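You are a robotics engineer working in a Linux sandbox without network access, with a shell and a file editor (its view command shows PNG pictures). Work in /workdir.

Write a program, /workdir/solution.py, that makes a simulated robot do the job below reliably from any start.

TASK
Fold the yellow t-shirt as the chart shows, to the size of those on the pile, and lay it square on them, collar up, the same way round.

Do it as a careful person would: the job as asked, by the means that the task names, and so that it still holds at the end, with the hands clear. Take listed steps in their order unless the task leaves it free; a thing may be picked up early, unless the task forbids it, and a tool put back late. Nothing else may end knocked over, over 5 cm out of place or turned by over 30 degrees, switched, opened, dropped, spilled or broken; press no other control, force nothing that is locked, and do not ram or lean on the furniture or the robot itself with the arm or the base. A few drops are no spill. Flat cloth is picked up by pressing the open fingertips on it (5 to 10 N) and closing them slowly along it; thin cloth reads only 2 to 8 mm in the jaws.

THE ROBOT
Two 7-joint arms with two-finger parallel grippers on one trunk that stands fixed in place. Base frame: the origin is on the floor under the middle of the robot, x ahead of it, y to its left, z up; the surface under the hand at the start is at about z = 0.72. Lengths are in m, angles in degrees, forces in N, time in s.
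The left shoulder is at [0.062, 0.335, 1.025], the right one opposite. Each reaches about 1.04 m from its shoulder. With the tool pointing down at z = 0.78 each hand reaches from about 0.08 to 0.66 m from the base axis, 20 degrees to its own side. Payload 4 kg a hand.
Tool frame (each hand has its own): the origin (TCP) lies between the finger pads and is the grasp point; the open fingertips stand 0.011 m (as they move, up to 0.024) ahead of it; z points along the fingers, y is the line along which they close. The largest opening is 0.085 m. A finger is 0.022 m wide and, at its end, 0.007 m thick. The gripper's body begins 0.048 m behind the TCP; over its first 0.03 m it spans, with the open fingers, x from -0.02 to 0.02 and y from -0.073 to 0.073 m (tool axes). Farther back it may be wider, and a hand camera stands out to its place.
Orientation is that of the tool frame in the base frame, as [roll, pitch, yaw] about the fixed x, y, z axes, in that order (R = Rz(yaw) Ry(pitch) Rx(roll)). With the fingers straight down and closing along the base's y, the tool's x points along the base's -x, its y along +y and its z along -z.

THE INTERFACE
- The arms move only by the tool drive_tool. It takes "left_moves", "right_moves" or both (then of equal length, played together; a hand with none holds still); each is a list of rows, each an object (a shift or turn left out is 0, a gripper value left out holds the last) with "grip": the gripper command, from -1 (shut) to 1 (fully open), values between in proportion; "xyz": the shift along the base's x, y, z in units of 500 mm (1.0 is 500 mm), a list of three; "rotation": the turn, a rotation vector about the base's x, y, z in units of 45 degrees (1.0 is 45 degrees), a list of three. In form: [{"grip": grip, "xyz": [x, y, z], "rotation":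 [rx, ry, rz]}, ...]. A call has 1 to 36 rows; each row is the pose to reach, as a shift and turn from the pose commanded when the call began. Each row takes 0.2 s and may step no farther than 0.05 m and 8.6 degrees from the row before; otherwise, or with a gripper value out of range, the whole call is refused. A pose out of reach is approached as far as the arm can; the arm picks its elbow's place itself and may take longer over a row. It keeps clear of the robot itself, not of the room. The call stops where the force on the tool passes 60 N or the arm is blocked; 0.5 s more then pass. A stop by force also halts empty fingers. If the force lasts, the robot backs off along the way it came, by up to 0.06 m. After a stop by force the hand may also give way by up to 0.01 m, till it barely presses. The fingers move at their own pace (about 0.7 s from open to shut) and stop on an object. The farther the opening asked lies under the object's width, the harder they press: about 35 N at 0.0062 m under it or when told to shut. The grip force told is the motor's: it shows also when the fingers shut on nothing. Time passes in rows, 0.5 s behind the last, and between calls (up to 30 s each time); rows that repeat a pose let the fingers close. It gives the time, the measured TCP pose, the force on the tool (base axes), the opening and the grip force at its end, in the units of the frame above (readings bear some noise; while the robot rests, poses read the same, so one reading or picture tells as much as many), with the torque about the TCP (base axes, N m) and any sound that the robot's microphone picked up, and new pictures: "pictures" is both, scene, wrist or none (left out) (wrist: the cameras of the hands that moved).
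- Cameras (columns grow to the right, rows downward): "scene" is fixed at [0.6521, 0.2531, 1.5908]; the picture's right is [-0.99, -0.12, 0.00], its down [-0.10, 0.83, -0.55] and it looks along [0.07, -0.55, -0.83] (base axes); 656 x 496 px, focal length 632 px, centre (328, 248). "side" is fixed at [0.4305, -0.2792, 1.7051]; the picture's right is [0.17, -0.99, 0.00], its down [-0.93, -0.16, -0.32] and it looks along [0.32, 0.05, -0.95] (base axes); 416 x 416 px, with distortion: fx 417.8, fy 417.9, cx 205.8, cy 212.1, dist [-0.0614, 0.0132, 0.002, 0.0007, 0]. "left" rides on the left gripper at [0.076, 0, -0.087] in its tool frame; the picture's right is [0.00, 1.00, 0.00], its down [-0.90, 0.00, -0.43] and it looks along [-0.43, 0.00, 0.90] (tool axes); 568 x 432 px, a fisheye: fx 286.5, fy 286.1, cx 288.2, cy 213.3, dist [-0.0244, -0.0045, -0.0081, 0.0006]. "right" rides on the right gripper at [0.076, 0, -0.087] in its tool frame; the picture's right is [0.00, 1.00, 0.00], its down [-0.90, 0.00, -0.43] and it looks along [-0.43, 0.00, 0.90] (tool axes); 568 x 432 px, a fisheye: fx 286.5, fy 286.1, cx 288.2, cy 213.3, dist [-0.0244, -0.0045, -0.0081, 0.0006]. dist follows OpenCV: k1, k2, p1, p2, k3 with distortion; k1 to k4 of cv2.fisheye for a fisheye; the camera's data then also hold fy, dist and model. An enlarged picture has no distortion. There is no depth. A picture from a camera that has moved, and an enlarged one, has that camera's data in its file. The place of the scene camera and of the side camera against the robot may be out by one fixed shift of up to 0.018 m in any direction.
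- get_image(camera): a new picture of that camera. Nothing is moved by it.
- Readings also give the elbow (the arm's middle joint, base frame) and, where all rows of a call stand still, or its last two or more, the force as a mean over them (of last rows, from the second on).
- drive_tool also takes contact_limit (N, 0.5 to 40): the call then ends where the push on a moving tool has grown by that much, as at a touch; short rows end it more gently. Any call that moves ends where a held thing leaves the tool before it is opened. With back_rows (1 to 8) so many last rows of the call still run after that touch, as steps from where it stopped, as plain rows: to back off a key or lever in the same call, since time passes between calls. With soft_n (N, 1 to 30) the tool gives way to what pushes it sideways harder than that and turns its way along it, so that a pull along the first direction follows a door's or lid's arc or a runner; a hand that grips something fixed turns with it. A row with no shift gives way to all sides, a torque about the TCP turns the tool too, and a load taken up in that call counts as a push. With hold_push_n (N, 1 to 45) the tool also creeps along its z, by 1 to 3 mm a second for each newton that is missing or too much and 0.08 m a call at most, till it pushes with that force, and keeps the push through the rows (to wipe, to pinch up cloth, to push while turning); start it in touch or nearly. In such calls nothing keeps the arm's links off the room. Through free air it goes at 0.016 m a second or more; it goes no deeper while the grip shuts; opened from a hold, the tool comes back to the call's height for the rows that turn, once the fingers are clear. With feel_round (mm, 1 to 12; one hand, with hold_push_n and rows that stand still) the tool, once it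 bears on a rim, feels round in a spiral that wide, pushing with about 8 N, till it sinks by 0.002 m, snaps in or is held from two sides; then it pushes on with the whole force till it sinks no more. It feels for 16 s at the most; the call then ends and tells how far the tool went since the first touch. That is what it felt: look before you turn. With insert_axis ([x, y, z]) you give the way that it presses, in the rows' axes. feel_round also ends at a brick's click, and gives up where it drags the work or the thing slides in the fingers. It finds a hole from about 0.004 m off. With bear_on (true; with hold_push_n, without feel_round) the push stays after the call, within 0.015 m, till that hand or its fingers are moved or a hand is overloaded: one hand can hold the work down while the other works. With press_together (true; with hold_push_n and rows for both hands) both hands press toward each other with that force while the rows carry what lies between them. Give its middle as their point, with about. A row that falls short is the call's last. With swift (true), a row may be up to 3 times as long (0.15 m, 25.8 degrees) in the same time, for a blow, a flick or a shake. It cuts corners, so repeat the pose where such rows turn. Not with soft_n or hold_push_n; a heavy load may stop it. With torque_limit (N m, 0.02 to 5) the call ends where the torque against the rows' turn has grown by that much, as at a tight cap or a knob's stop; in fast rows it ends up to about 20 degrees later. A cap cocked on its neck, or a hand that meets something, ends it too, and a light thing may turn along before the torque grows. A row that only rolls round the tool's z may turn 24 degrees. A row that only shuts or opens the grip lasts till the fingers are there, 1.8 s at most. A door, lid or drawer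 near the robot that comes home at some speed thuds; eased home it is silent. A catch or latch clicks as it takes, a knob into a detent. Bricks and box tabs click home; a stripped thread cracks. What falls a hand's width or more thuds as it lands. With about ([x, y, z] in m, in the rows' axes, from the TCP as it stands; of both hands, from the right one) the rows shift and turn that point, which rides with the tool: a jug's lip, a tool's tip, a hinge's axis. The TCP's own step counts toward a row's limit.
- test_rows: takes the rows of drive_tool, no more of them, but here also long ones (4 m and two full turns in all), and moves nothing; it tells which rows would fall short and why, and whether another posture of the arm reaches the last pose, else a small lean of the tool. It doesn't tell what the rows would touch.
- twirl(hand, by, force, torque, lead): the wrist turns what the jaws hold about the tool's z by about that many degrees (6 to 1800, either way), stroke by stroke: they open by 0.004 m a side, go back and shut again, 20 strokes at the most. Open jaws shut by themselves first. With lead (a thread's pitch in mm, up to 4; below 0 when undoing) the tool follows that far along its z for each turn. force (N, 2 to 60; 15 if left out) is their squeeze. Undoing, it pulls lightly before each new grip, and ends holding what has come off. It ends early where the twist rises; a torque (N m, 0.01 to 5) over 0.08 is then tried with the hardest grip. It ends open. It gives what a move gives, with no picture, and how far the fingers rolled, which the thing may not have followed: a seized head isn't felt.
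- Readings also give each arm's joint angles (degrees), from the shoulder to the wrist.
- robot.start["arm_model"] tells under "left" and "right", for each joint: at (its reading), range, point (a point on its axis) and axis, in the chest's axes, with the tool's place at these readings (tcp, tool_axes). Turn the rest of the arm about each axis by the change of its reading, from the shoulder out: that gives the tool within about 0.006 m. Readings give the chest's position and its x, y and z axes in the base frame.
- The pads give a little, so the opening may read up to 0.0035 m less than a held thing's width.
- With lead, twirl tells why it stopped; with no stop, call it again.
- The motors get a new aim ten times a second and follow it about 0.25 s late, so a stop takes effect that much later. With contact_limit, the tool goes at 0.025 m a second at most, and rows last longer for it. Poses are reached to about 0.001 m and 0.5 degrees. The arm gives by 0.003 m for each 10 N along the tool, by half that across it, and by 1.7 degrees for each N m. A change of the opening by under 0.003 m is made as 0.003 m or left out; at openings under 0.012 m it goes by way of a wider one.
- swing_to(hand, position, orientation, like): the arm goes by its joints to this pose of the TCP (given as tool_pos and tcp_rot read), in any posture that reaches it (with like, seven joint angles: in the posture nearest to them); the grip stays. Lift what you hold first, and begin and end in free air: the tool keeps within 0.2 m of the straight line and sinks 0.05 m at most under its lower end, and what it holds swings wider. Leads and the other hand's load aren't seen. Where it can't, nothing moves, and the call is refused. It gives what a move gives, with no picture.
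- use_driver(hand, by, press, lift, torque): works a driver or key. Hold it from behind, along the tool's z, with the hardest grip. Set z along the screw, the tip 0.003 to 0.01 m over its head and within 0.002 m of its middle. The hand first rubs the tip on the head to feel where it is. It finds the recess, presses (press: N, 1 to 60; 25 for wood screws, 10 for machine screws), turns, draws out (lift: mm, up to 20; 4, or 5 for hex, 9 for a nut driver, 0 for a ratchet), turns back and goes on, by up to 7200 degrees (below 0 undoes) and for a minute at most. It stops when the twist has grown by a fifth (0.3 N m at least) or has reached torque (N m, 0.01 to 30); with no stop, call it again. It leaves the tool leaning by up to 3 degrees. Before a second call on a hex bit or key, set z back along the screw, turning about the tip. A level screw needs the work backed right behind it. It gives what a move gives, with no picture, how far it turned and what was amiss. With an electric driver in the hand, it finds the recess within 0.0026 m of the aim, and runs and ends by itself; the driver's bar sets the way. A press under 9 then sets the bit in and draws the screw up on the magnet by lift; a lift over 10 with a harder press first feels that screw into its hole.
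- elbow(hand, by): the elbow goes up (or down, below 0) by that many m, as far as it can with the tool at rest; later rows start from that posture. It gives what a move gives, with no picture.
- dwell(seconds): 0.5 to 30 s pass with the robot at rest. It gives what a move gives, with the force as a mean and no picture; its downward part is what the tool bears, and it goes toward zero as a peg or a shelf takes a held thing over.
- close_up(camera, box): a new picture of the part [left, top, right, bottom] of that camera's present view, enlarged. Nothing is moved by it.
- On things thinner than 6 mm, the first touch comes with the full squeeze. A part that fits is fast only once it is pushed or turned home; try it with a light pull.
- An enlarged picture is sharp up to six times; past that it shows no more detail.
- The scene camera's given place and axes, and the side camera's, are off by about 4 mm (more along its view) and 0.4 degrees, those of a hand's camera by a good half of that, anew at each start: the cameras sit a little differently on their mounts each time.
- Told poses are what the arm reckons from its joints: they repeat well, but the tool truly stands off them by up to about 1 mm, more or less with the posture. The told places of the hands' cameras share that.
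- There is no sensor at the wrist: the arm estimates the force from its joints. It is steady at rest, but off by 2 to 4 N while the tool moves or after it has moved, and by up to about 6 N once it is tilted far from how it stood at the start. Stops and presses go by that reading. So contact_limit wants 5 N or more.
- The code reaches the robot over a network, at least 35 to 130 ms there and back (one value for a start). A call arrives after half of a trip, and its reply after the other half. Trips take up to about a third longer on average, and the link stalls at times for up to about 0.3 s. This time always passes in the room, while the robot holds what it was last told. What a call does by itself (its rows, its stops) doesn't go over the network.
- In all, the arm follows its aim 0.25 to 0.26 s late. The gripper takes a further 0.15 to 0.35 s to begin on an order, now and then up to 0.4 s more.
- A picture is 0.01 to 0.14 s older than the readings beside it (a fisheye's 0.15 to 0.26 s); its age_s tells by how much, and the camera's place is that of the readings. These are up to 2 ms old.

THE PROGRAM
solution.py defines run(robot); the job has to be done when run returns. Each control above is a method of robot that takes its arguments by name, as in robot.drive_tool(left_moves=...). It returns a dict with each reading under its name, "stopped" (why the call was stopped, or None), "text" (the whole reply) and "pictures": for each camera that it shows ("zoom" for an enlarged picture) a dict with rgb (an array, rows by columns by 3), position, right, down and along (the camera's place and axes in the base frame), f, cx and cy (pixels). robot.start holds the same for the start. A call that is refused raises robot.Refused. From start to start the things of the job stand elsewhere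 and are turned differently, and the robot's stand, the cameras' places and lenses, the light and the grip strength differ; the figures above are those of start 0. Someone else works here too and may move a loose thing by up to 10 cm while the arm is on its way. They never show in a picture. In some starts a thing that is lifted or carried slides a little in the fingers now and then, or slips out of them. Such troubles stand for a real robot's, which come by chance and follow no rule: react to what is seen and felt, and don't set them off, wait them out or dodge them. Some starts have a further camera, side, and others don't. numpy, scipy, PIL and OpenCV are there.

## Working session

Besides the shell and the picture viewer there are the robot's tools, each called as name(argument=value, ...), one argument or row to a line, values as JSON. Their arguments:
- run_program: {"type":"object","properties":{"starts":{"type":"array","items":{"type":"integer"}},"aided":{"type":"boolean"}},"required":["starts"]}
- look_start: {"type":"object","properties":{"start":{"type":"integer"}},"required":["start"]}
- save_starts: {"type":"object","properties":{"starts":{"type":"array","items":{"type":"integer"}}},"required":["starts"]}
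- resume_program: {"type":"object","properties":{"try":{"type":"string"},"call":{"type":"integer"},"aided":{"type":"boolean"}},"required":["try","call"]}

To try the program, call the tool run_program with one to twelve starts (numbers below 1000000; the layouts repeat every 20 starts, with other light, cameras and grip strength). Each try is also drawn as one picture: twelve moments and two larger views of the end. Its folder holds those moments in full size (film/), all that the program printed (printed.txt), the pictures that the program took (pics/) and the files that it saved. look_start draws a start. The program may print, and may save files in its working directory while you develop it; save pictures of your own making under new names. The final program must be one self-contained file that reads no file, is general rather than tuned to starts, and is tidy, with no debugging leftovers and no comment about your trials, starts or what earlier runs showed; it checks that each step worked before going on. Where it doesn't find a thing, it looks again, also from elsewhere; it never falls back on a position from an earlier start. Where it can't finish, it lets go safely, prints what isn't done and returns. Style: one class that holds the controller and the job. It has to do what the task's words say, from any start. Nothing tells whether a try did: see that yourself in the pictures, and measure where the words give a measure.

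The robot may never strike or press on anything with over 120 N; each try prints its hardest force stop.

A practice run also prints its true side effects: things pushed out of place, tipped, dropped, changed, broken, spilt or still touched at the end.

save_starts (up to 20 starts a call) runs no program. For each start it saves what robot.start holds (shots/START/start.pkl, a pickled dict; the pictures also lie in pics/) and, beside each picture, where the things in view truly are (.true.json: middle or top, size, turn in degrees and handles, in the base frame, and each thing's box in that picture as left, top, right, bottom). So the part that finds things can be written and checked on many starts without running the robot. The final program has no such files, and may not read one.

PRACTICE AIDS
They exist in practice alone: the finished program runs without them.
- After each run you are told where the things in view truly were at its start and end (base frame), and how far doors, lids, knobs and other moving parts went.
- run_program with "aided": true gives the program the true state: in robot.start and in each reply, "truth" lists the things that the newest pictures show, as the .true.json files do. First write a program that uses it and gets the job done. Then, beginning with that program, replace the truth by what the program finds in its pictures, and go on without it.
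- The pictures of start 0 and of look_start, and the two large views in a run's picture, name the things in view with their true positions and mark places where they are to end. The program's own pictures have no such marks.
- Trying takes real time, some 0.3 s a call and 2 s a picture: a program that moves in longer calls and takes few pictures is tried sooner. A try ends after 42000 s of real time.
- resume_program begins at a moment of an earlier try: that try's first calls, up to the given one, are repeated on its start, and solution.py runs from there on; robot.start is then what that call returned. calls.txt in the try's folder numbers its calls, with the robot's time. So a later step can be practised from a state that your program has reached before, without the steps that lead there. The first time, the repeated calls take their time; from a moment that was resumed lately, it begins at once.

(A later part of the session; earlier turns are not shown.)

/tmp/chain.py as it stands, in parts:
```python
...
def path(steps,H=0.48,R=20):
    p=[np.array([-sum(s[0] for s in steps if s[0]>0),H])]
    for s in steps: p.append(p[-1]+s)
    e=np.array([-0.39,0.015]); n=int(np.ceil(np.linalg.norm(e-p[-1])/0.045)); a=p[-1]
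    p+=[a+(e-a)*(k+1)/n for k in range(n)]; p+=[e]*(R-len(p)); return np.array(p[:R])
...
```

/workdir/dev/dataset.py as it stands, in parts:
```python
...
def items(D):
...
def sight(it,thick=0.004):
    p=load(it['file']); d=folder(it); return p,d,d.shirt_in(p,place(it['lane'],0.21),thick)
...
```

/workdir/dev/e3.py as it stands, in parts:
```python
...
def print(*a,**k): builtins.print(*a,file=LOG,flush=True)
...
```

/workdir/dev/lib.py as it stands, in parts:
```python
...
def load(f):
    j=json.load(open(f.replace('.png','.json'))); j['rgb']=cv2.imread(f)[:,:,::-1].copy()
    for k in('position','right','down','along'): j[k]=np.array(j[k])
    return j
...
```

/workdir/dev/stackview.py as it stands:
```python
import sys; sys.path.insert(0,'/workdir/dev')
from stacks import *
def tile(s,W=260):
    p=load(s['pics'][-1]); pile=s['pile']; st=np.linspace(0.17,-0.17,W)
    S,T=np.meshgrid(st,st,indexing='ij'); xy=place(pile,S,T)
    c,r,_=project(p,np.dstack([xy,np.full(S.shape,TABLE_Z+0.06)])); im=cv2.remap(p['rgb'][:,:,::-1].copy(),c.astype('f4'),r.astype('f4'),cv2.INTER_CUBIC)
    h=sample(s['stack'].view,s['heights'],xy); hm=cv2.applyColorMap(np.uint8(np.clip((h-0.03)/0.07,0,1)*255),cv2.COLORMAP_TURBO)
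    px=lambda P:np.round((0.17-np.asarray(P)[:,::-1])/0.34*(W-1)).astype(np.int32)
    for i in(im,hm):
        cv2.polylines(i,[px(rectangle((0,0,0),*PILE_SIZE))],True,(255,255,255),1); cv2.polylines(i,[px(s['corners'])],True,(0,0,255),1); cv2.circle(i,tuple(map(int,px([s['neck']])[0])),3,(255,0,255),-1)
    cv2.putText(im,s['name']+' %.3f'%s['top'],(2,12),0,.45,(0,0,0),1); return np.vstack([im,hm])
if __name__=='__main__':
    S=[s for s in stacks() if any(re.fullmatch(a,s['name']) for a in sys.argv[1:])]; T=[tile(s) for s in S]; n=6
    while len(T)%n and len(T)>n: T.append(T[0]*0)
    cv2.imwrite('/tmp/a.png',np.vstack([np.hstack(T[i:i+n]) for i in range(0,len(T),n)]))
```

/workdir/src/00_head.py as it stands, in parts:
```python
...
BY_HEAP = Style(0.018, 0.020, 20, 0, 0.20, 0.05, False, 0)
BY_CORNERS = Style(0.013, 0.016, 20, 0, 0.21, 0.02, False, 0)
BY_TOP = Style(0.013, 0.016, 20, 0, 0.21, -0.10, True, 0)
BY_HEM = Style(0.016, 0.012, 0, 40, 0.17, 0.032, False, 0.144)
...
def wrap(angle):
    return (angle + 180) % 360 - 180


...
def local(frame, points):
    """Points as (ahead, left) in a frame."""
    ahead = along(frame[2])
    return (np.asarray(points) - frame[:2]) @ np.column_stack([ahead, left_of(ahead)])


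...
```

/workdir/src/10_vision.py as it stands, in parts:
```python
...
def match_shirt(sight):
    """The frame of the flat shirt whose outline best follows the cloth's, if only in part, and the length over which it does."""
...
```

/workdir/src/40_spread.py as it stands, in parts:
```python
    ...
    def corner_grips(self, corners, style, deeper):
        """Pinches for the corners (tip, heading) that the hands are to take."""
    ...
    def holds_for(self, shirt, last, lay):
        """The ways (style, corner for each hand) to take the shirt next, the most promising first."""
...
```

View /tmp/a.png

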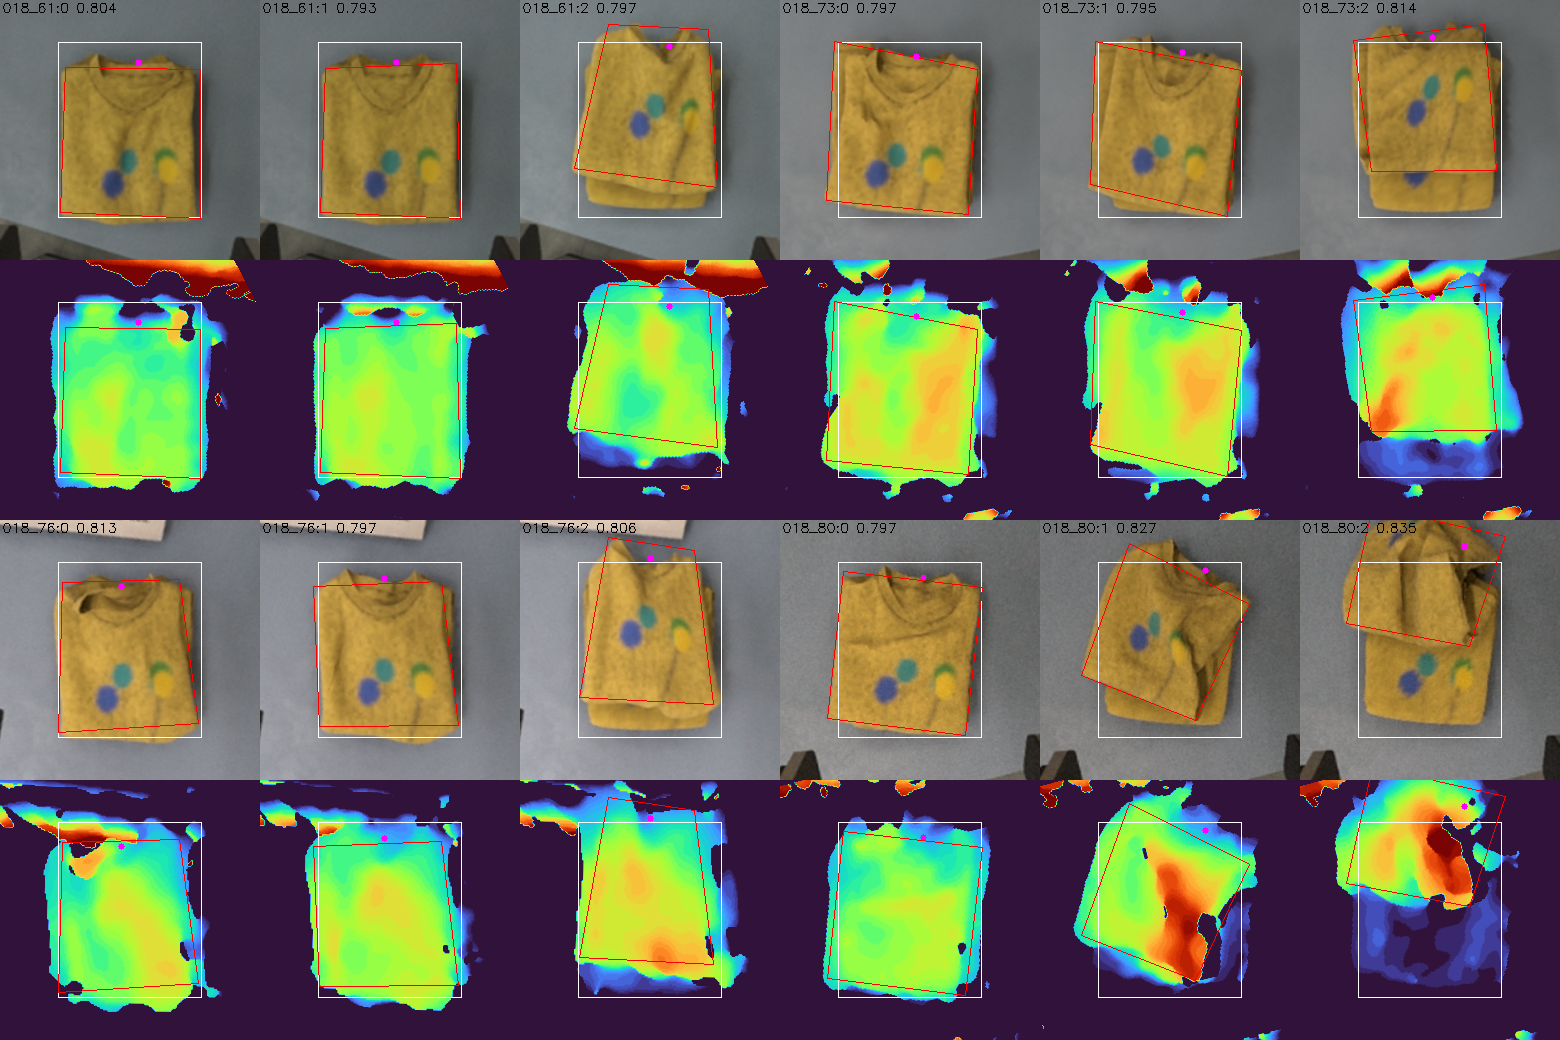

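```bash
cd /workdir; for n in 80 73 61 76 64 83; do echo == $n; grep -A1 -B1 -E '^ smooth' runs/018_start$n/log.txt | grep -E 'smooth|approach' | cut -c1-220; done; python3 dev/stackview.py '018_(64|83):.'
```

```text
== 80
 smooth 11r 119s t=202 R(.811,-.479,.815) F(-5,-1,-1) w86.1 J(-13,65,-6,40,7,61,-6) L(.629,-.425,.818) F(1,3,-2) w84.4 J(68,78,28,37,17,20,-53)
 smooth 23r 228s t=223 R(.807,-.501,.817) F(2,0,0) w85.3 J(-14,65,-6,40,7,60,-5) L(.624,-.431,.825) F(-4,3,-0) w84.8 J(67,77,25,37,22,19,-56)
== 73
 smooth 11r 105s t=211 R(.525,-.617,.817) F(1,-0,0) w85.1 J(-31,41,-0,90,4,44,-28) L(.416,-.456,.823) F(-0,1,4) w85.1 J(80,64,22,70,13,-3,-38)
 smooth 23r 227s t=233 R(.505,-.630,.817) F(0,1,-1) w85.1 J(-30,40,4,92,-0,42,-22) L(.416,-.456,.824) F(-1,1,2) w85.1 J(80,64,22,69,19,-3,-43)
== 61
 smooth 11r 66s t=283 R(.505,-.585,.817) F(1,1,0) w85.1 J(-25,38,8,97,-8,40,10) L(.334,-.495,.822) F(1,2,-3) w85.1 J(93,67,33,69,14,-3,-50)
 smooth 23r 504s t=309 R(.494,-.607,.817) F(-0,-1,0) w85.1 J(-46,40,-21,96,20,41,-12) L(.333,-.495,.823) F(-0,1,-2) w85.1 J(97,70,41,71,17,-8,-61)
== 76
 smooth 11r 125s t=214 L(.858,.114,.820) F(-1,-2,1) w85.3 J(21,66,8,40,2,48,-22) R(.664,.109,.824) F(-1,-0,0) w85.3 J(78,67,48,85,42,9,-105)
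 smooth 23r 211s t=233 L(.860,.090,.823) F(-1,-1,0) w85.3 J(23,66,9,43,4,44,-26) R(.664,.110,.823) F(-0,-1,-1) w85.3 J(76,65,43,85,59,13,-119)
== 64
 smooth 11r 64s t=286 R(.476,-.689,.817) F(-2,1,0) w85.3 J(-58,46,-30,88,32,48,-39) L(.362,-.528,.821) F(-2,0,2) w85.3 J(86,71,24,51,19,12,-50)
 smooth 23r 616s t=309 R(.456,-.703,.817) F(-2,-1,0) w85.3 J(-49,42,-11,90,13,44,-21) L(.361,-.529,.824) F(-2,-0,2) w85.3 J(81,70,14,47,27,19,-50)
== 83
 smooth 11r 91s t=301 R(.609,-.644,.817) F(-3,-1,1) w85.1 J(-29,51,1,68,1,55,-12) L(.460,-.518,.825) F(2,2,-2) w85.1 J(81,78,25,39,41,22,-78)
 smooth 23r 706s t=326 R(.594,-.663,.817) F(-2,0,-1) w85.1 J(-40,52,-17,69,18,56,-20) L(.460,-.519,.825) F(2,2,-2) w85.1 J(79,77,18,39,50,24,-82)
```

View /tmp/a.png

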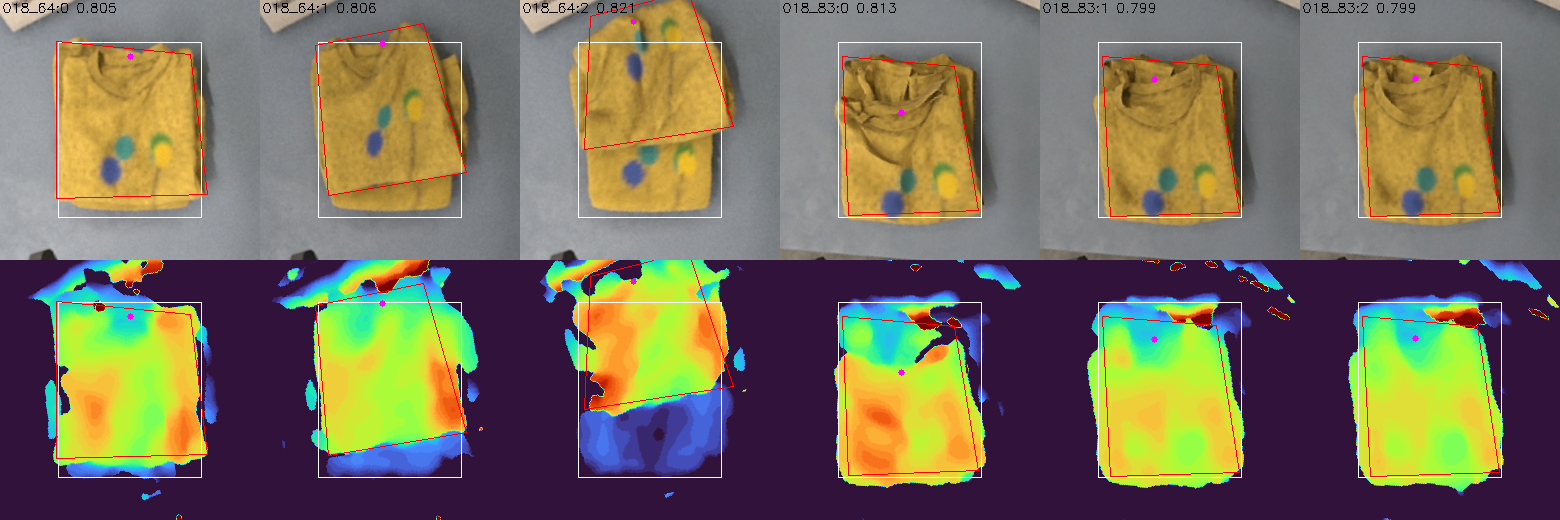

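```bash
cd /workdir; cat dev/seq2.py; python3 dev/seq2.py 018_start69 0 15 5; grep -E '^(PILE|HOLD|HALF|TRUTH|GRIPS)' runs/018_start69/log.txt | cut -c1-170
```

```text
import sys; sys.path.insert(0,'/workdir/dev')
from lib import *
from seq import laneview
def sheet(D,first=0,last=99,cols=4,res=0.0014,out='/tmp/a.png',s0=-0.12,s1=0.5,half=0.29):
    L,pile,notes=pickle.load(open(D+'/notes.pkl','rb'))[:3]
    Z=sorted(glob.glob(D+'/pics/*zoom.png')); ims=[]
    for i,f in enumerate(Z):
        if i<first or i>last or i>=len(notes): continue
        n=notes[i]; fr=n.get('frame',L)
        if n['tag'] in('end',) and 'frame' not in n: fr=np.append(place(pile,-0.2),pile[2])
        im,px=laneview(load(f),fr,res,s0,s1,half); im=np.clip(im*(150/np.percentile(im[...,0],80)),0,255).astype('u1')
        for q in n['spots']: cv2.circle(im,px(q),4,(0,0,255),1)
        cv2.putText(im,f"{D[-9:]} {i} {n['tag']}",(3,14),0,0.5,(0,0,0),1); ims.append(im)
    while len(ims)%cols: ims.append(ims[0]*0)
    im=np.vstack([np.hstack(ims[i:i+cols]) for i in range(0,len(ims),cols)])
    if out: cv2.imwrite(out,im)
    return im
if __name__=='__main__':
    a=sys.argv; sheet('/workdir/runs/'+a[1],*map(int,a[2:5]))
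PILE (.705,.082,19.471) EDGE (.528,.256,.020) LANE (.525,.385,.000) (-.011,.012,.017,-.008,-.012) SHIRT (.728,.427)
TRUTH heap open 0.24 top 0.793 own ['(.215,.024)', '(.168,.071)', '(.137,.101)', '(.278,-.028)'] neck (.167,.137)
HOLD slide lay 0 misses 0 match 0.27 area 0.034
TRUTH slide open 0.25 top 0.778 own ['(.182,.011)', '(.117,.054)', '(.088,.085)', '(.250,-.045)'] neck (.121,.130)
HOLD H lay 1 misses 0 match 0.27 area 0.036
GRIPS r f40 s(51,42) l f0 s(10,0)
HALF 0.116 -> 0.125
TRUTH H open 0.54 top 0.767 own ['(.208,-.186)', '(.328,.034)', '(.185,.128)', '(.042,-.142)'] neck (.056,.104)
HOLD T lay 2 misses 0 match 0.35 area 0.079
GRIPS r f0 s(18,0) l f-40 s(8,-6)
HALF 0.166 -> 0.194
TRUTH T open 0.64 top 0.763 own ['(.156,-.189)', '(.160,.092)', '(.411,.196)', '(.394,-.213)'] neck (.343,.022)
HOLD F lay 3 misses 0 match 0.58 area 0.097
GRIPS r f-14 s(58,-14) l f9 s(10,2)
HALF 0.120 -> 0.124
TRUTH F open 0.8 top 0.752 own ['(.017,-.139)', '(.025,.130)', '(.285,.169)', '(.335,-.158)'] neck (.385,.089)
HOLD F lay 4 misses 0 match 0.62 area 0.121
GRIPS r f3 s(22,1) l f3 s(10,1)
HALF 0.127 -> 0.128
TRUTH F open 0.86 top 0.749 own ['(.015,-.143)', '(.035,.118)', '(.294,.155)', '(.344,-.201)'] neck (.407,.043)
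HOLD N lay 5 misses 0 match 0.65 area 0.126
GRIPS l f-18 s(19,-6) r f0 s(54,0)
HALF 0.157 -> 0.167
TRUTH N open 0.81 top 0.758 own ['(-.018,-.142)', '(.244,-.196)', '(.366,.008)', '(.007,.169)'] neck (.223,.168)
HOLD slide lay 6 misses 0 match 0.48 area 0.118
TRUTH lay_across open 0.43 top 0.785 own ['(.144,-.001)', '(.167,-.221)', '(.182,-.085)', '(.124,.173)'] neck (.152,.071)
HOLD H lay 7 misses 0 match 0.32 area 0.057
GRIPS r f-13 s(58,-13) l f-29 s(9,-5)
HALF 0.169 -> 0.199
TRUTH H open 0.68 top 0.754 own ['(.116,-.112)', '(.111,-.227)', '(.331,-.009)', '(-.016,.166)'] neck (.171,.185)
HOLD T lay 8 misses 0 match 0.52 area 0.100
GRIPS r f-8 s(12,-2) l f-28 s(9,-5)
HALF 0.186 -> 0.194
TRUTH T open 0.49 top 0.794 own ['(.323,-.142)', '(.386,-.233)', '(.174,.010)', '(.344,.180)'] neck (.367,.178)
HOLD slide lay 9 misses 0 match 0.44 area 0.078
TRUTH lay_across open 0.29 top 0.78 own ['(.134,.126)', '(.219,.109)', '(.152,-.118)', '(.065,-.054)'] neck (.165,-.106)
HOLD H lay 10 misses 0 match 0.32 area 0.042
GRIPS r f9 s(49,8) l f-31 s(9,-5)
HALF 0.153 -> 0.185
TRUTH H open 0.7 top 0.756 own ['(.094,.204)', '(.042,.138)', '(.041,-.205)', '(.369,.072)'] neck (.234,-.127)
HOLD T lay 11 misses 0 match 0.42 area 0.102
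GRIPS r f11 s(18,3) l f-29 s(9,-5)
HALF 0.197 -> 0.210
TRUTH T open 0.54 top 0.773 own ['(.366,.163)', '(.249,.063)', '(.381,-.223)', '(.164,.131)'] neck (.250,-.117)
HOLD slide lay 12 misses 0 match 0.45 area 0.085
TRUTH lay_across open 0.4 top 0.787 own ['(.193,-.027)', '(.219,-.184)', '(.104,-.229)', '(.175,.185)'] neck (.126,-.025)
HOLD H lay 13 misses 0 match 0.40 area 0.055
GRIPS r f-18 s(42,-14) l f-34 s(8,-6)
```

View /tmp/a.png

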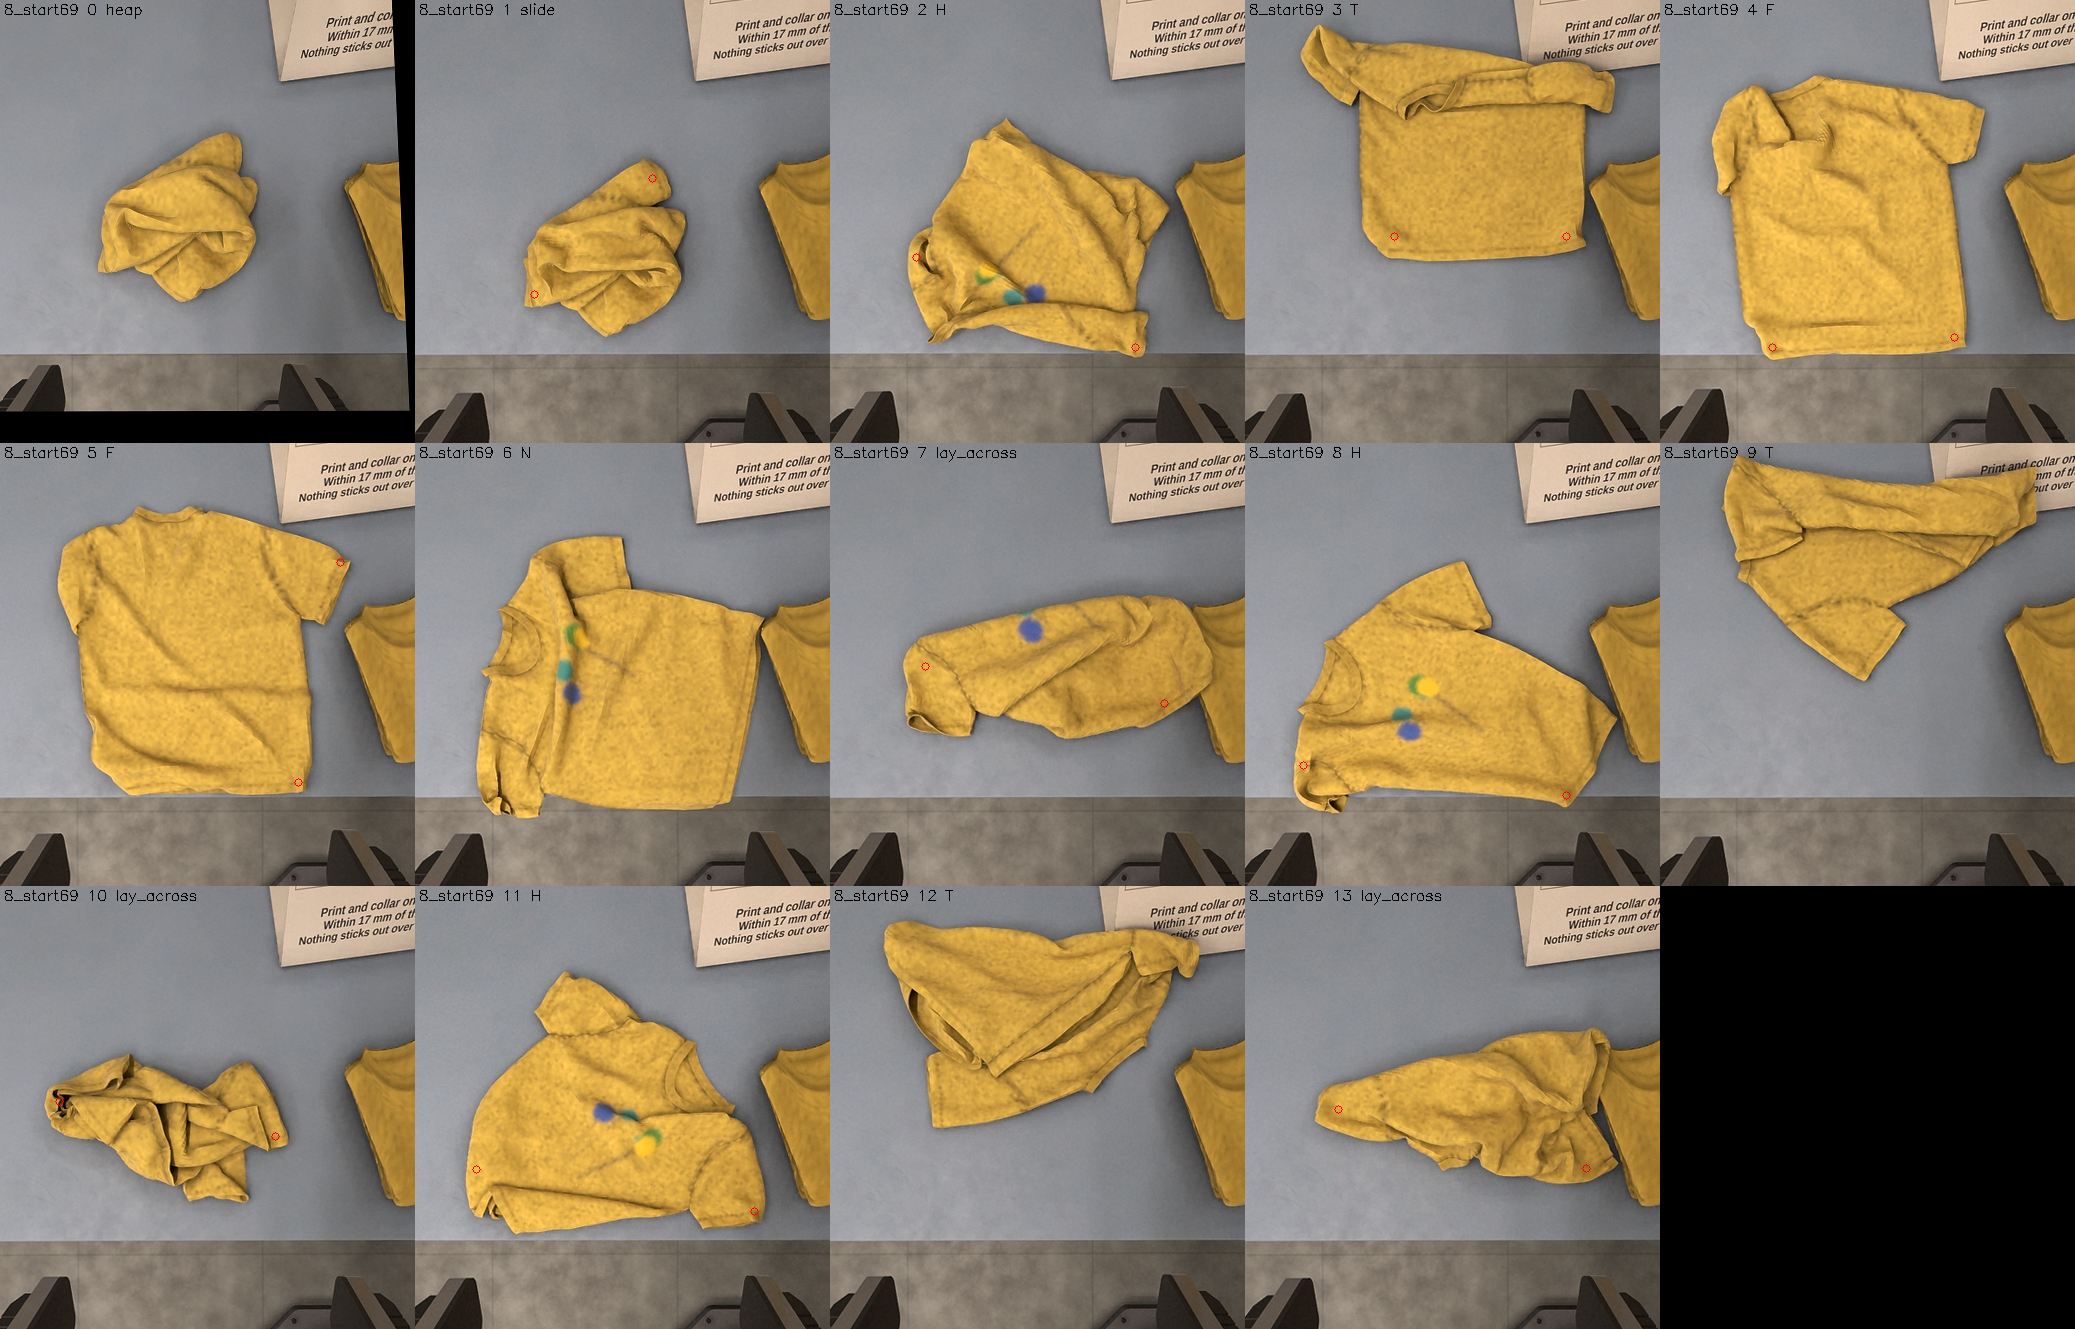

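```bash
cd /workdir; python3 dev/seq2.py 018_start77 0 14 5; cp /tmp/a.png /tmp/b.png; python3 - <<'E'
import cv2,numpy as np
cv2.imwrite('/tmp/a.png',np.vstack([np.hstack([cv2.imread(f'/workdir/shots/{n}/pics/000_scene.png') for n in r]) for r in ((9,16),(14,3))]))
E
```

```text
(no output)
```

View /tmp/a.png

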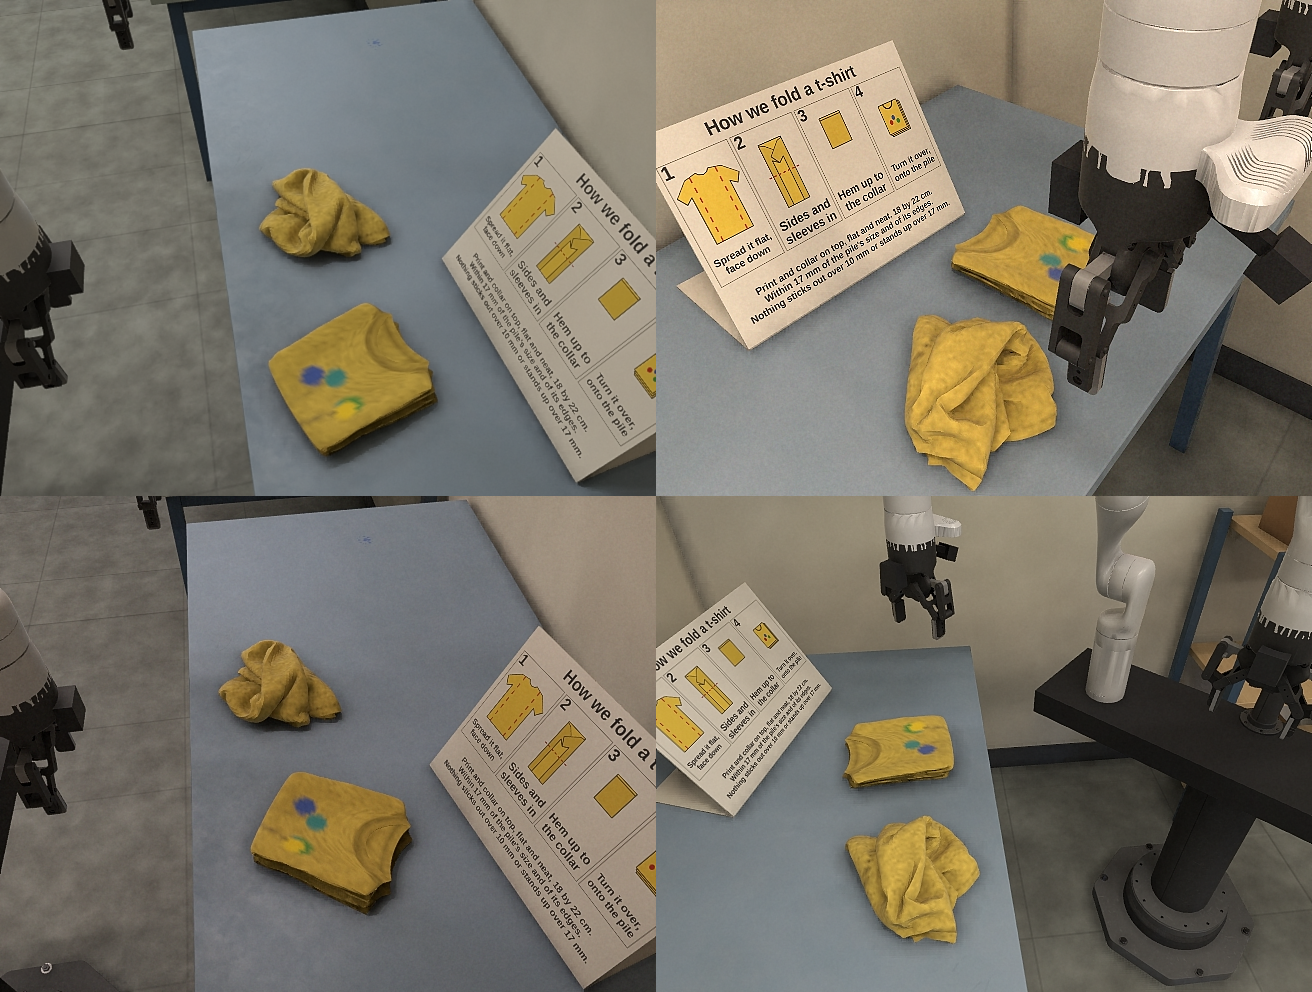

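View /tmp/b.png

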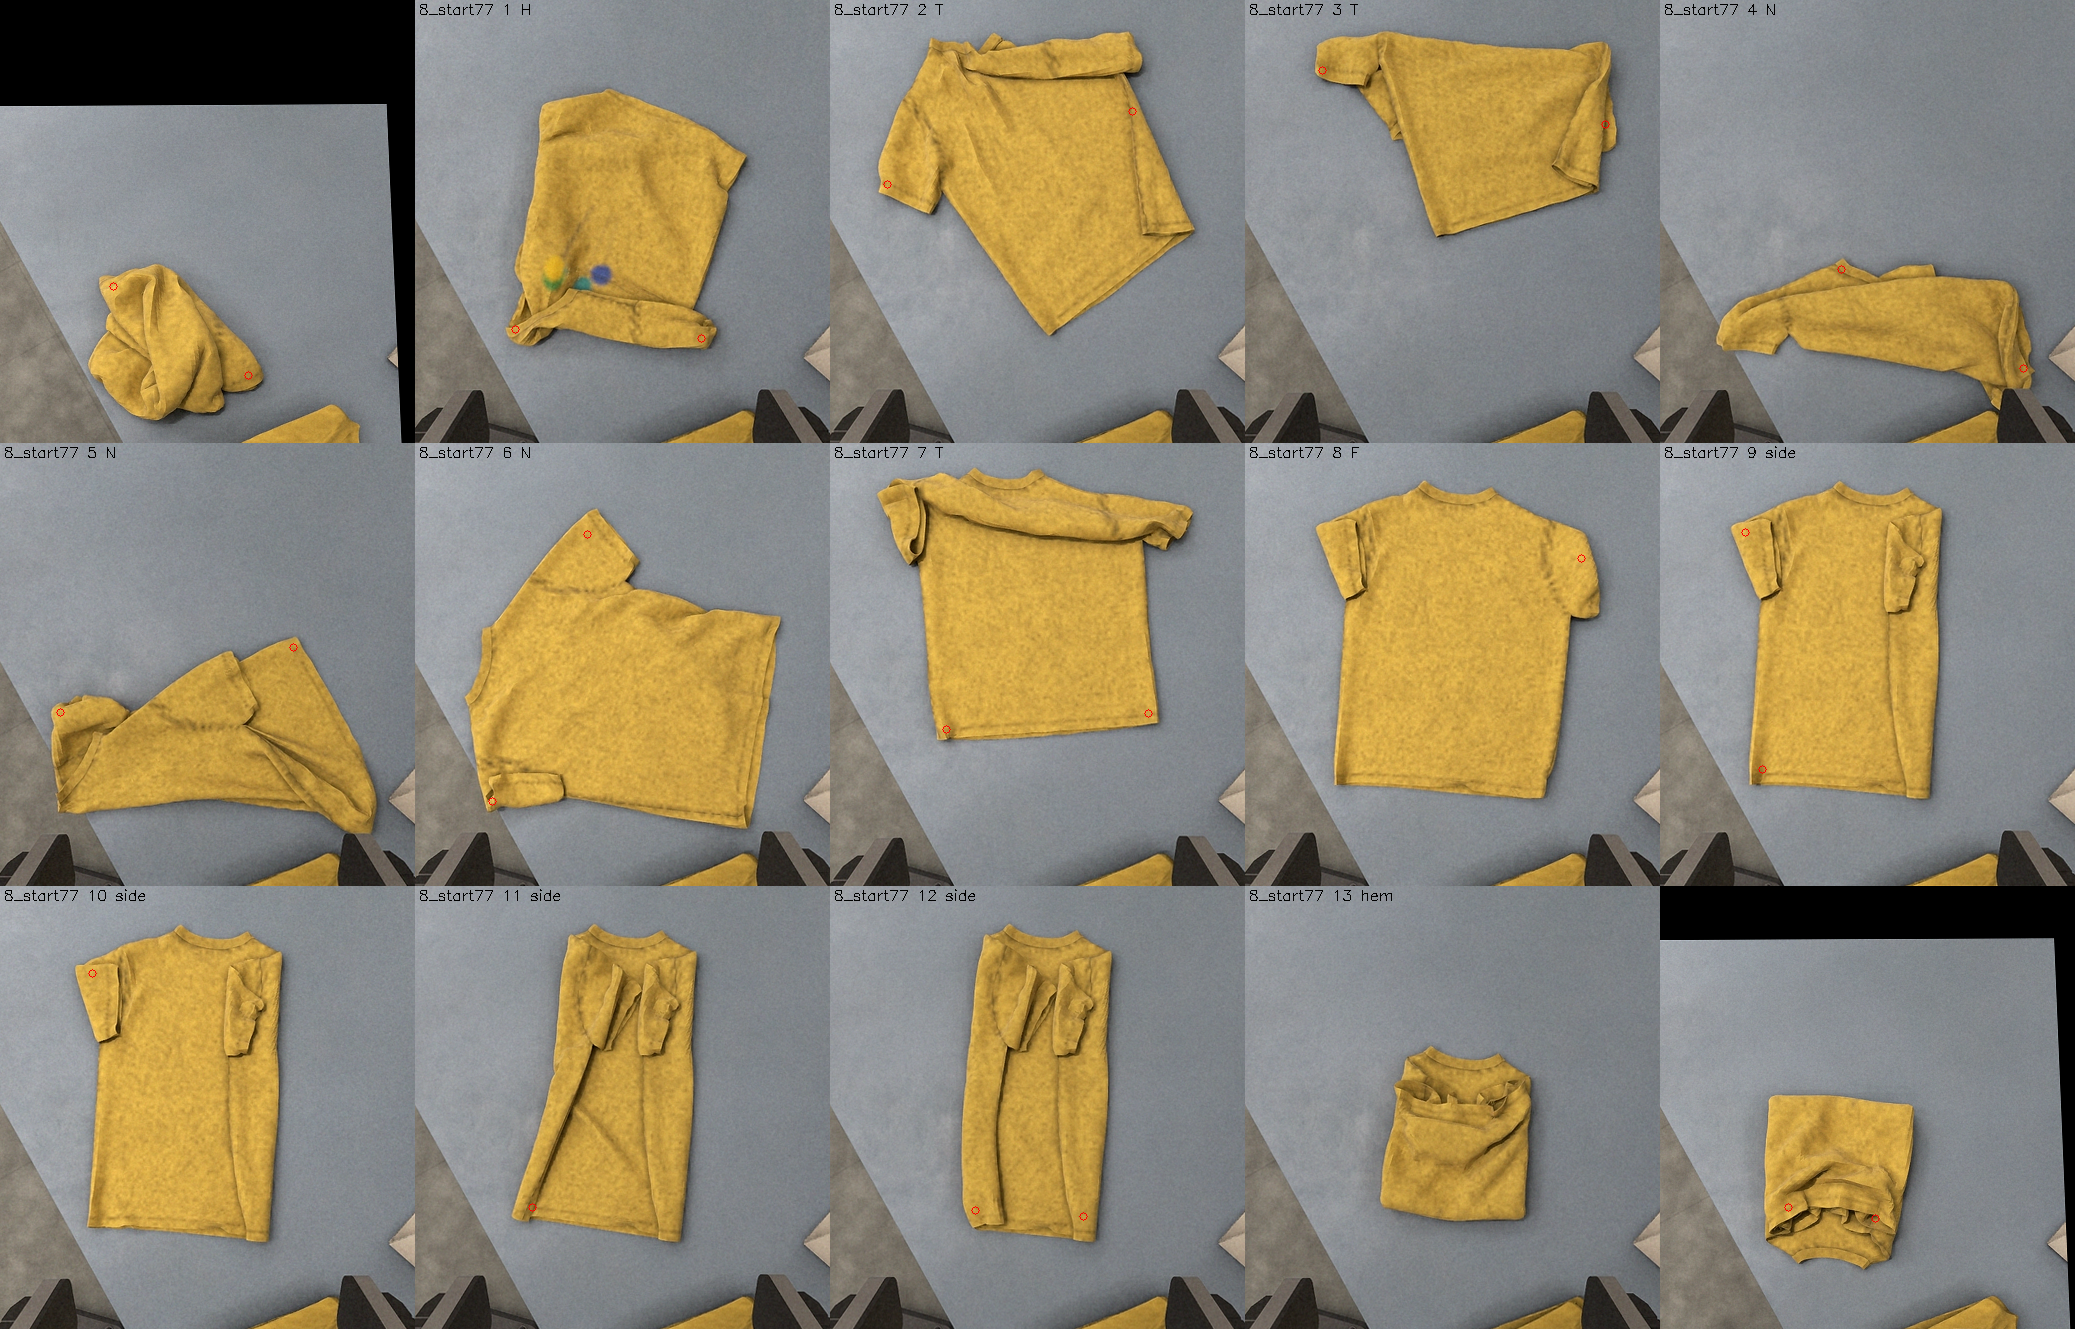

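```bash
cd /workdir; cat dev/dataset.py dev/policy.py
```

```text
import sys; sys.path.insert(0,'/workdir/dev')
from lib import *
def items(D):
    txt=open(D+'/log.txt').read(); m=re.search(r'PILE \(([^)]*)\) EDGE \(([^)]*)\) LANE \(([^)]*)\)',txt)
    if not m: return
    pile,edge,L=[np.array(eval(g)) for g in m.groups()]
    T=re.findall(r"TRUTH (\S+) open (\S+) top \S+ own (\[.*\]) neck (\(.*?\))",txt)
    F=sorted(glob.glob(D+'/pics/*.png')); Z=[F[i-1] for i,f in enumerate(F) if 'zoom' in f]
    if len(Z)>len(T): Z=Z[len(Z)-len(T):] if '010_' in D else Z[:len(T)]
    for f,t in zip(Z,T):
        own=np.array([eval(x) for x in eval(t[2])]+[eval(t[3])])
        yield dict(file=f,tag=t[0],lane=L,pile=pile,edge=edge,own=place(L,*own.T),open=float(t[1]))
def folder(it):
    d=bare(); d.lane,d.pile,d.edge=it['lane'],it['pile'],it['edge']; return d
def sight(it,thick=0.004):
    p=load(it['file']); d=folder(it); return p,d,d.shirt_in(p,place(it['lane'],0.21),thick)
if __name__=='__main__':
    out=[]
    for D in sorted(glob.glob('/workdir/runs/0[0-9][0-9]_start*')):
        if D[-13:].split('/')[-1][:3]<'010' or not os.path.exists(D+'/log.txt'): continue
        out+=list(items(D))
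    pickle.dump(out,open('/tmp/items.pkl','wb')); import collections; print(len(out),collections.Counter((i['file'].split('/')[3][:3],i['tag']) for i in out))
import sys; sys.path.insert(0,'/workdir/dev')
from dataset import *
def tile(it,size=(222,214)):
    p,d,sh=sight(it); view=sh.view
    if sh.area<0.02: return None
    last={'heap':None,'H':BY_HEAP}.get(it['tag'],BY_CORNERS); t0=time.time()
    im=rgbview(p,place(it['lane'],0.21),0.45,0.002); im=np.clip(im*(150/np.percentile(im[100:350,100:350,0],80)),0,255).astype('u1')
    px=lambda q:tuple(int(x) for x in ((q-view.origin)/view.res)[::-1])
    fr=d.lies_ready(sh,0) if last else None; f,s=match_shirt(sh)
    if s>0.45: poly(im,view,place(f,*outline(SHIRT)[0].T),(255,255,255),th=1)
    if fr is not None: txt='READY %.0f e%.1f'%(1000*d.hem_of(local(fr,sh.points)),1000*fit_shirt(sh,d.lane[2])[1])
    else:
        try:
            st,g=d.choose_hold(sh,last,1,0); txt={BY_HEAP:'heap',BY_HEM:'HEM',BY_CORNERS:'corn'}[st]
            for h,(o,c) in g.items():
                y=rotation_of(o).as_matrix()[:2,1]*0.02; col=(255,0,0) if h=='left' else (0,0,255)
                cv2.line(im,px(o.tip[:2]-y),px(o.tip[:2]+y),col,4)
        except OutOfReach as e: txt='OUT'
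    im=cv2.resize(upright(im)[70:-80,70:-70],size,interpolation=cv2.INTER_AREA); cv2.putText(im,'%s %.2f %s'%(it['tag'],s,txt),(2,12),0,0.45,(0,0,0),1)
    cv2.putText(im,it['file'].split('/')[3].replace('_start','/')+' %.1fs'%(time.time()-t0),(2,size[1]-4),0,0.4,(255,255,255),1); return im
def show(I,cols=9):
    ims=[x for x in map(tile,I) if x is not None]
    while len(ims)%cols: ims.append(ims[0]*0)
    cv2.imwrite('/tmp/a.png',np.vstack([np.hstack(ims[i:i+cols]) for i in range(0,len(ims),cols)]))
if __name__=='__main__':
    I=pickle.load(open('/tmp/items.pkl','rb')); show([i for i in I if i['tag'][0] in sys.argv[1] and i['tag'] not in('hem',)])
```

```bash
cd /workdir; python3 dev/dataset.py | cut -c1-100; cat > /tmp/dbg.py <<'E'
import sys; sys.path.insert(0,'/workdir/dev')
from dataset import *
I=pickle.load(open('/tmp/items.pkl','rb'))
N={BY_HEAP:'H',BY_HEM:'F',BY_TOP:'T',BY_CORNERS:'N'}; L={v:k for k,v in N.items()}
for run,k in (('018_start69',5),('018_start69',6),('018_start77',2)):
    it=[i for i in I if run+'/' in i['file']][k]; p,d,sh=sight(it); f,m=match_shirt(sh); print(run,k,it['tag'],local(d.lane,f[:2]),f[2]-d.lane[2],m)
    for st,c in d.holds_for(sh,L[it['tag']],k):
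        res=[]
        for deeper in(0,.012,.024):
            try: d.corner_grips(c,st,deeper); res.append('ok')
            except OutOfReach as e: res.append(str(e)[4:9])
        print('  ',N[st],{h:(local(d.lane,v[0]).round(3),round(wrap(v[1]-d.lane[2]))) for h,v in c.items()},res)
E
python3 /tmp/dbg.py
```

```text
644 Counter({('015', 'side'): 30, ('016', 'side'): 22, ('018', 'side'): 21, ('017', 'side'): 20, ('0
018_start69 5 F [-0.031 -0.009] 8.0 0.6466010655593872
   T {'left': (array([0.352, 0.2  ]), 58), 'right': (array([ 0.334, -0.196]), -69)} ['right', 'right', 'right']
   N {'left': (array([ 0.016, -0.136]), -136), 'right': (array([ 0.334, -0.196]), -69)} ['right', 'right', 'right']
   N {'left': (array([ 0.334, -0.196]), -69), 'right': (array([ 0.016, -0.136]), -136)} ['ok', 'ok', 'ok']
   N {'left': (array([0.352, 0.2  ]), 58), 'right': (array([ 0.334, -0.196]), -69)} ['right', 'right', 'right']
   N {'left': (array([0.408, 0.018]), 0), 'right': (array([ 0.012, -0.128]), -147)} ['ok', 'ok', 'ok']
   H {'left': (array([0.362, 0.19 ]), 46), 'right': (array([ 0.016, -0.136]), -136)} ['ok', 'ok', 'ok']
018_start69 6 N [ 0.113 -0.175] 80.0 0.4766509081649781
   N {'left': (array([0.268, 0.172]), 72), 'right': (array([ 0.264, -0.16 ]), -46)} ['right', 'right', 'right']
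   N {'left': (array([-0.018,  0.18 ]), 150), 'right': (array([0.37, 0.01]), -34)} ['right', 'right', 'right']
   H {'left': (array([-0.004,  0.194]), 128), 'right': (array([ 0.264, -0.16 ]), -46)} ['right', 'right', 'right']
018_start77 2 T [ 0.118 -0.142] 36.0 0.5365310384750367
   T {'left': (array([0.236, 0.221]), 121), 'right': (array([ 0.364, -0.138]), -42)} ['ok', 'ok', 'ok']
   N {'left': (array([0.236, 0.221]), 121), 'right': (array([ 0.035, -0.014]), 172)} ['ok', 'ok', 'ok']
   N {'left': (array([0.353, 0.194]), 64), 'right': (array([ 0.364, -0.138]), -42)} ['ok', 'ok', 'ok']
   N {'left': (array([0.395, 0.167]), 26), 'right': (array([ 0.177, -0.215]), -107)} ['ok', 'ok', 'ok']
   H {'left': (array([0.268, 0.223]), 86), 'right': (array([ 0.183, -0.217]), -99)} ['ok', 'ok', 'ok']
```

```bash
cd /workdir; python3 dev/seq2.py 018_start83 5 12 4; cp /tmp/a.png /tmp/b.png; cat dev/inhand.py; grep -E '^(COLLAR|GRIPS|TRANSFER|TRUTH (hem|yaw)| pinch| turn_over)' runs/018_start83/log.txt | tail -14 | cut -c1-220; ls runs/018_start83/pics | tail -24 | tr '\n' ' '
```

```text
import sys; sys.path.insert(0,'/workdir/dev')
from lib import *
rows=[]
for n in sys.argv[2:]:
    D=f'/workdir/runs/{sys.argv[1]}_start{n}'; pile=pickle.load(open(D+'/notes.pkl','rb'))[1]
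    P=sorted(glob.glob(D+'/pics/*.png')); S=[i for i,f in enumerate(P) if 'scene' in f and '000_' not in f]
    i=S[1]; p=load(P[i]); c,r,_=project(p,above(pile,0.05)[None]); m=p['f']*0.19/np.linalg.norm(p['position']-above(pile,0.05))
    ims=[cv2.resize(cv2.getRectSubPix(cv2.imread(P[i]),(int(2*m),)*2,(float(c[0]),float(r[0]))),(432,432),interpolation=cv2.INTER_CUBIC)]
    ims+=[cv2.imread(P[j]) for j in (i-2,i-1)]; cv2.putText(ims[0],n,(3,16),0,0.6,(0,0,255),2)
    rows.append(np.hstack(ims))
cv2.imwrite('/tmp/a.png',np.vstack(rows))
 pinch 10r 59s t=192 R(.966,-.102,.731) F(-2,2,4) w2.4 J(27,80,28,45,-34,8,1)
GRIPS r f4 s(20,1)
 pinch 10r 50s t=207 R(.661,-.178,.725) F(-2,1,3) w4.9 J(24,51,12,94,-17,17,2)
GRIPS l f-86 s(6,-28) r f-86 s(3,14)
 pinch 11r 65s t=223 L(.666,-.235,.728) F(1,-0,4) w3.5 J(25,82,-50,32,34,53,44) R(.676,-.372,.723) F(-1,-0,1) w3.2 J(-1,61,22,68,-40,60,-50)
COLLAR (.034,.003)
TRUTH hem open 0.27 top 0.769 own ['(.254,-.052)', '(.259,.023)', '(.166,.045)', '(.158,-.062)'] neck (.269,-.012)
TRUTH yaw open 0.27 top 0.768 own ['(.005,.044)', '(.005,-.028)', '(.094,-.042)', '(.100,.068)'] neck (-.007,.006)
TRANSFER l (.000,.061) h0.043 f-86 s(55,-28) r (.024,-.058) h0.016 f-86 s(-12,14)
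GRIPS l f-82 s(9,-29) r f-82 s(4,15)
 pinch 12r 185s t=268 L(.684,-.266,.733) F(0,1,8) w6.6 J(30,84,-45,24,29,52,42) R(.700,-.377,.729) F(-0,-1,6) w8.8 J(-4,62,18,63,-36,61,-50)
 turn_over 27r 228s t=274 L(.438,-.430,.953) F(1,-1,1) w6.3 J(39,66,-58,40,32,51,62) R(.364,-.524,.946) F(-0,2,-2) w8.0 J(-17,15,37,109,-26,66,-61)
 turn_over 11r 149s t=277 L(.553,-.518,.812) F(0,-2,-4) w6.3 J(48,81,-31,38,47,5,46) R(.496,-.622,.782) F(-1,3,2) w8.0 J(-27,55,30,74,-38,75,-61)
 turn_over 8r 70s t=280 L(.593,-.540,.876) F(2,0,-1) w28.3 J(48,86,-50,22,48,15,64) R(.541,-.667,.834) F(-1,-1,-1) w28.3 J(-31,59,30,52,-37,89,-70)
140_zoom.json 140_zoom.png 141_scene.json 141_scene.png 146_right.json 146_right.png 148_right.json 148_right.png 150_right.json 150_right.png 151_zoom.json 151_zoom.png 152_scene.json 152_scene.png 157_right.json 157_right.png 160_right.json 160_right.png 162_right.json 162_right.png 163_zoom.json 163_zoom.png 164_scene.json 164_scene.png 
```

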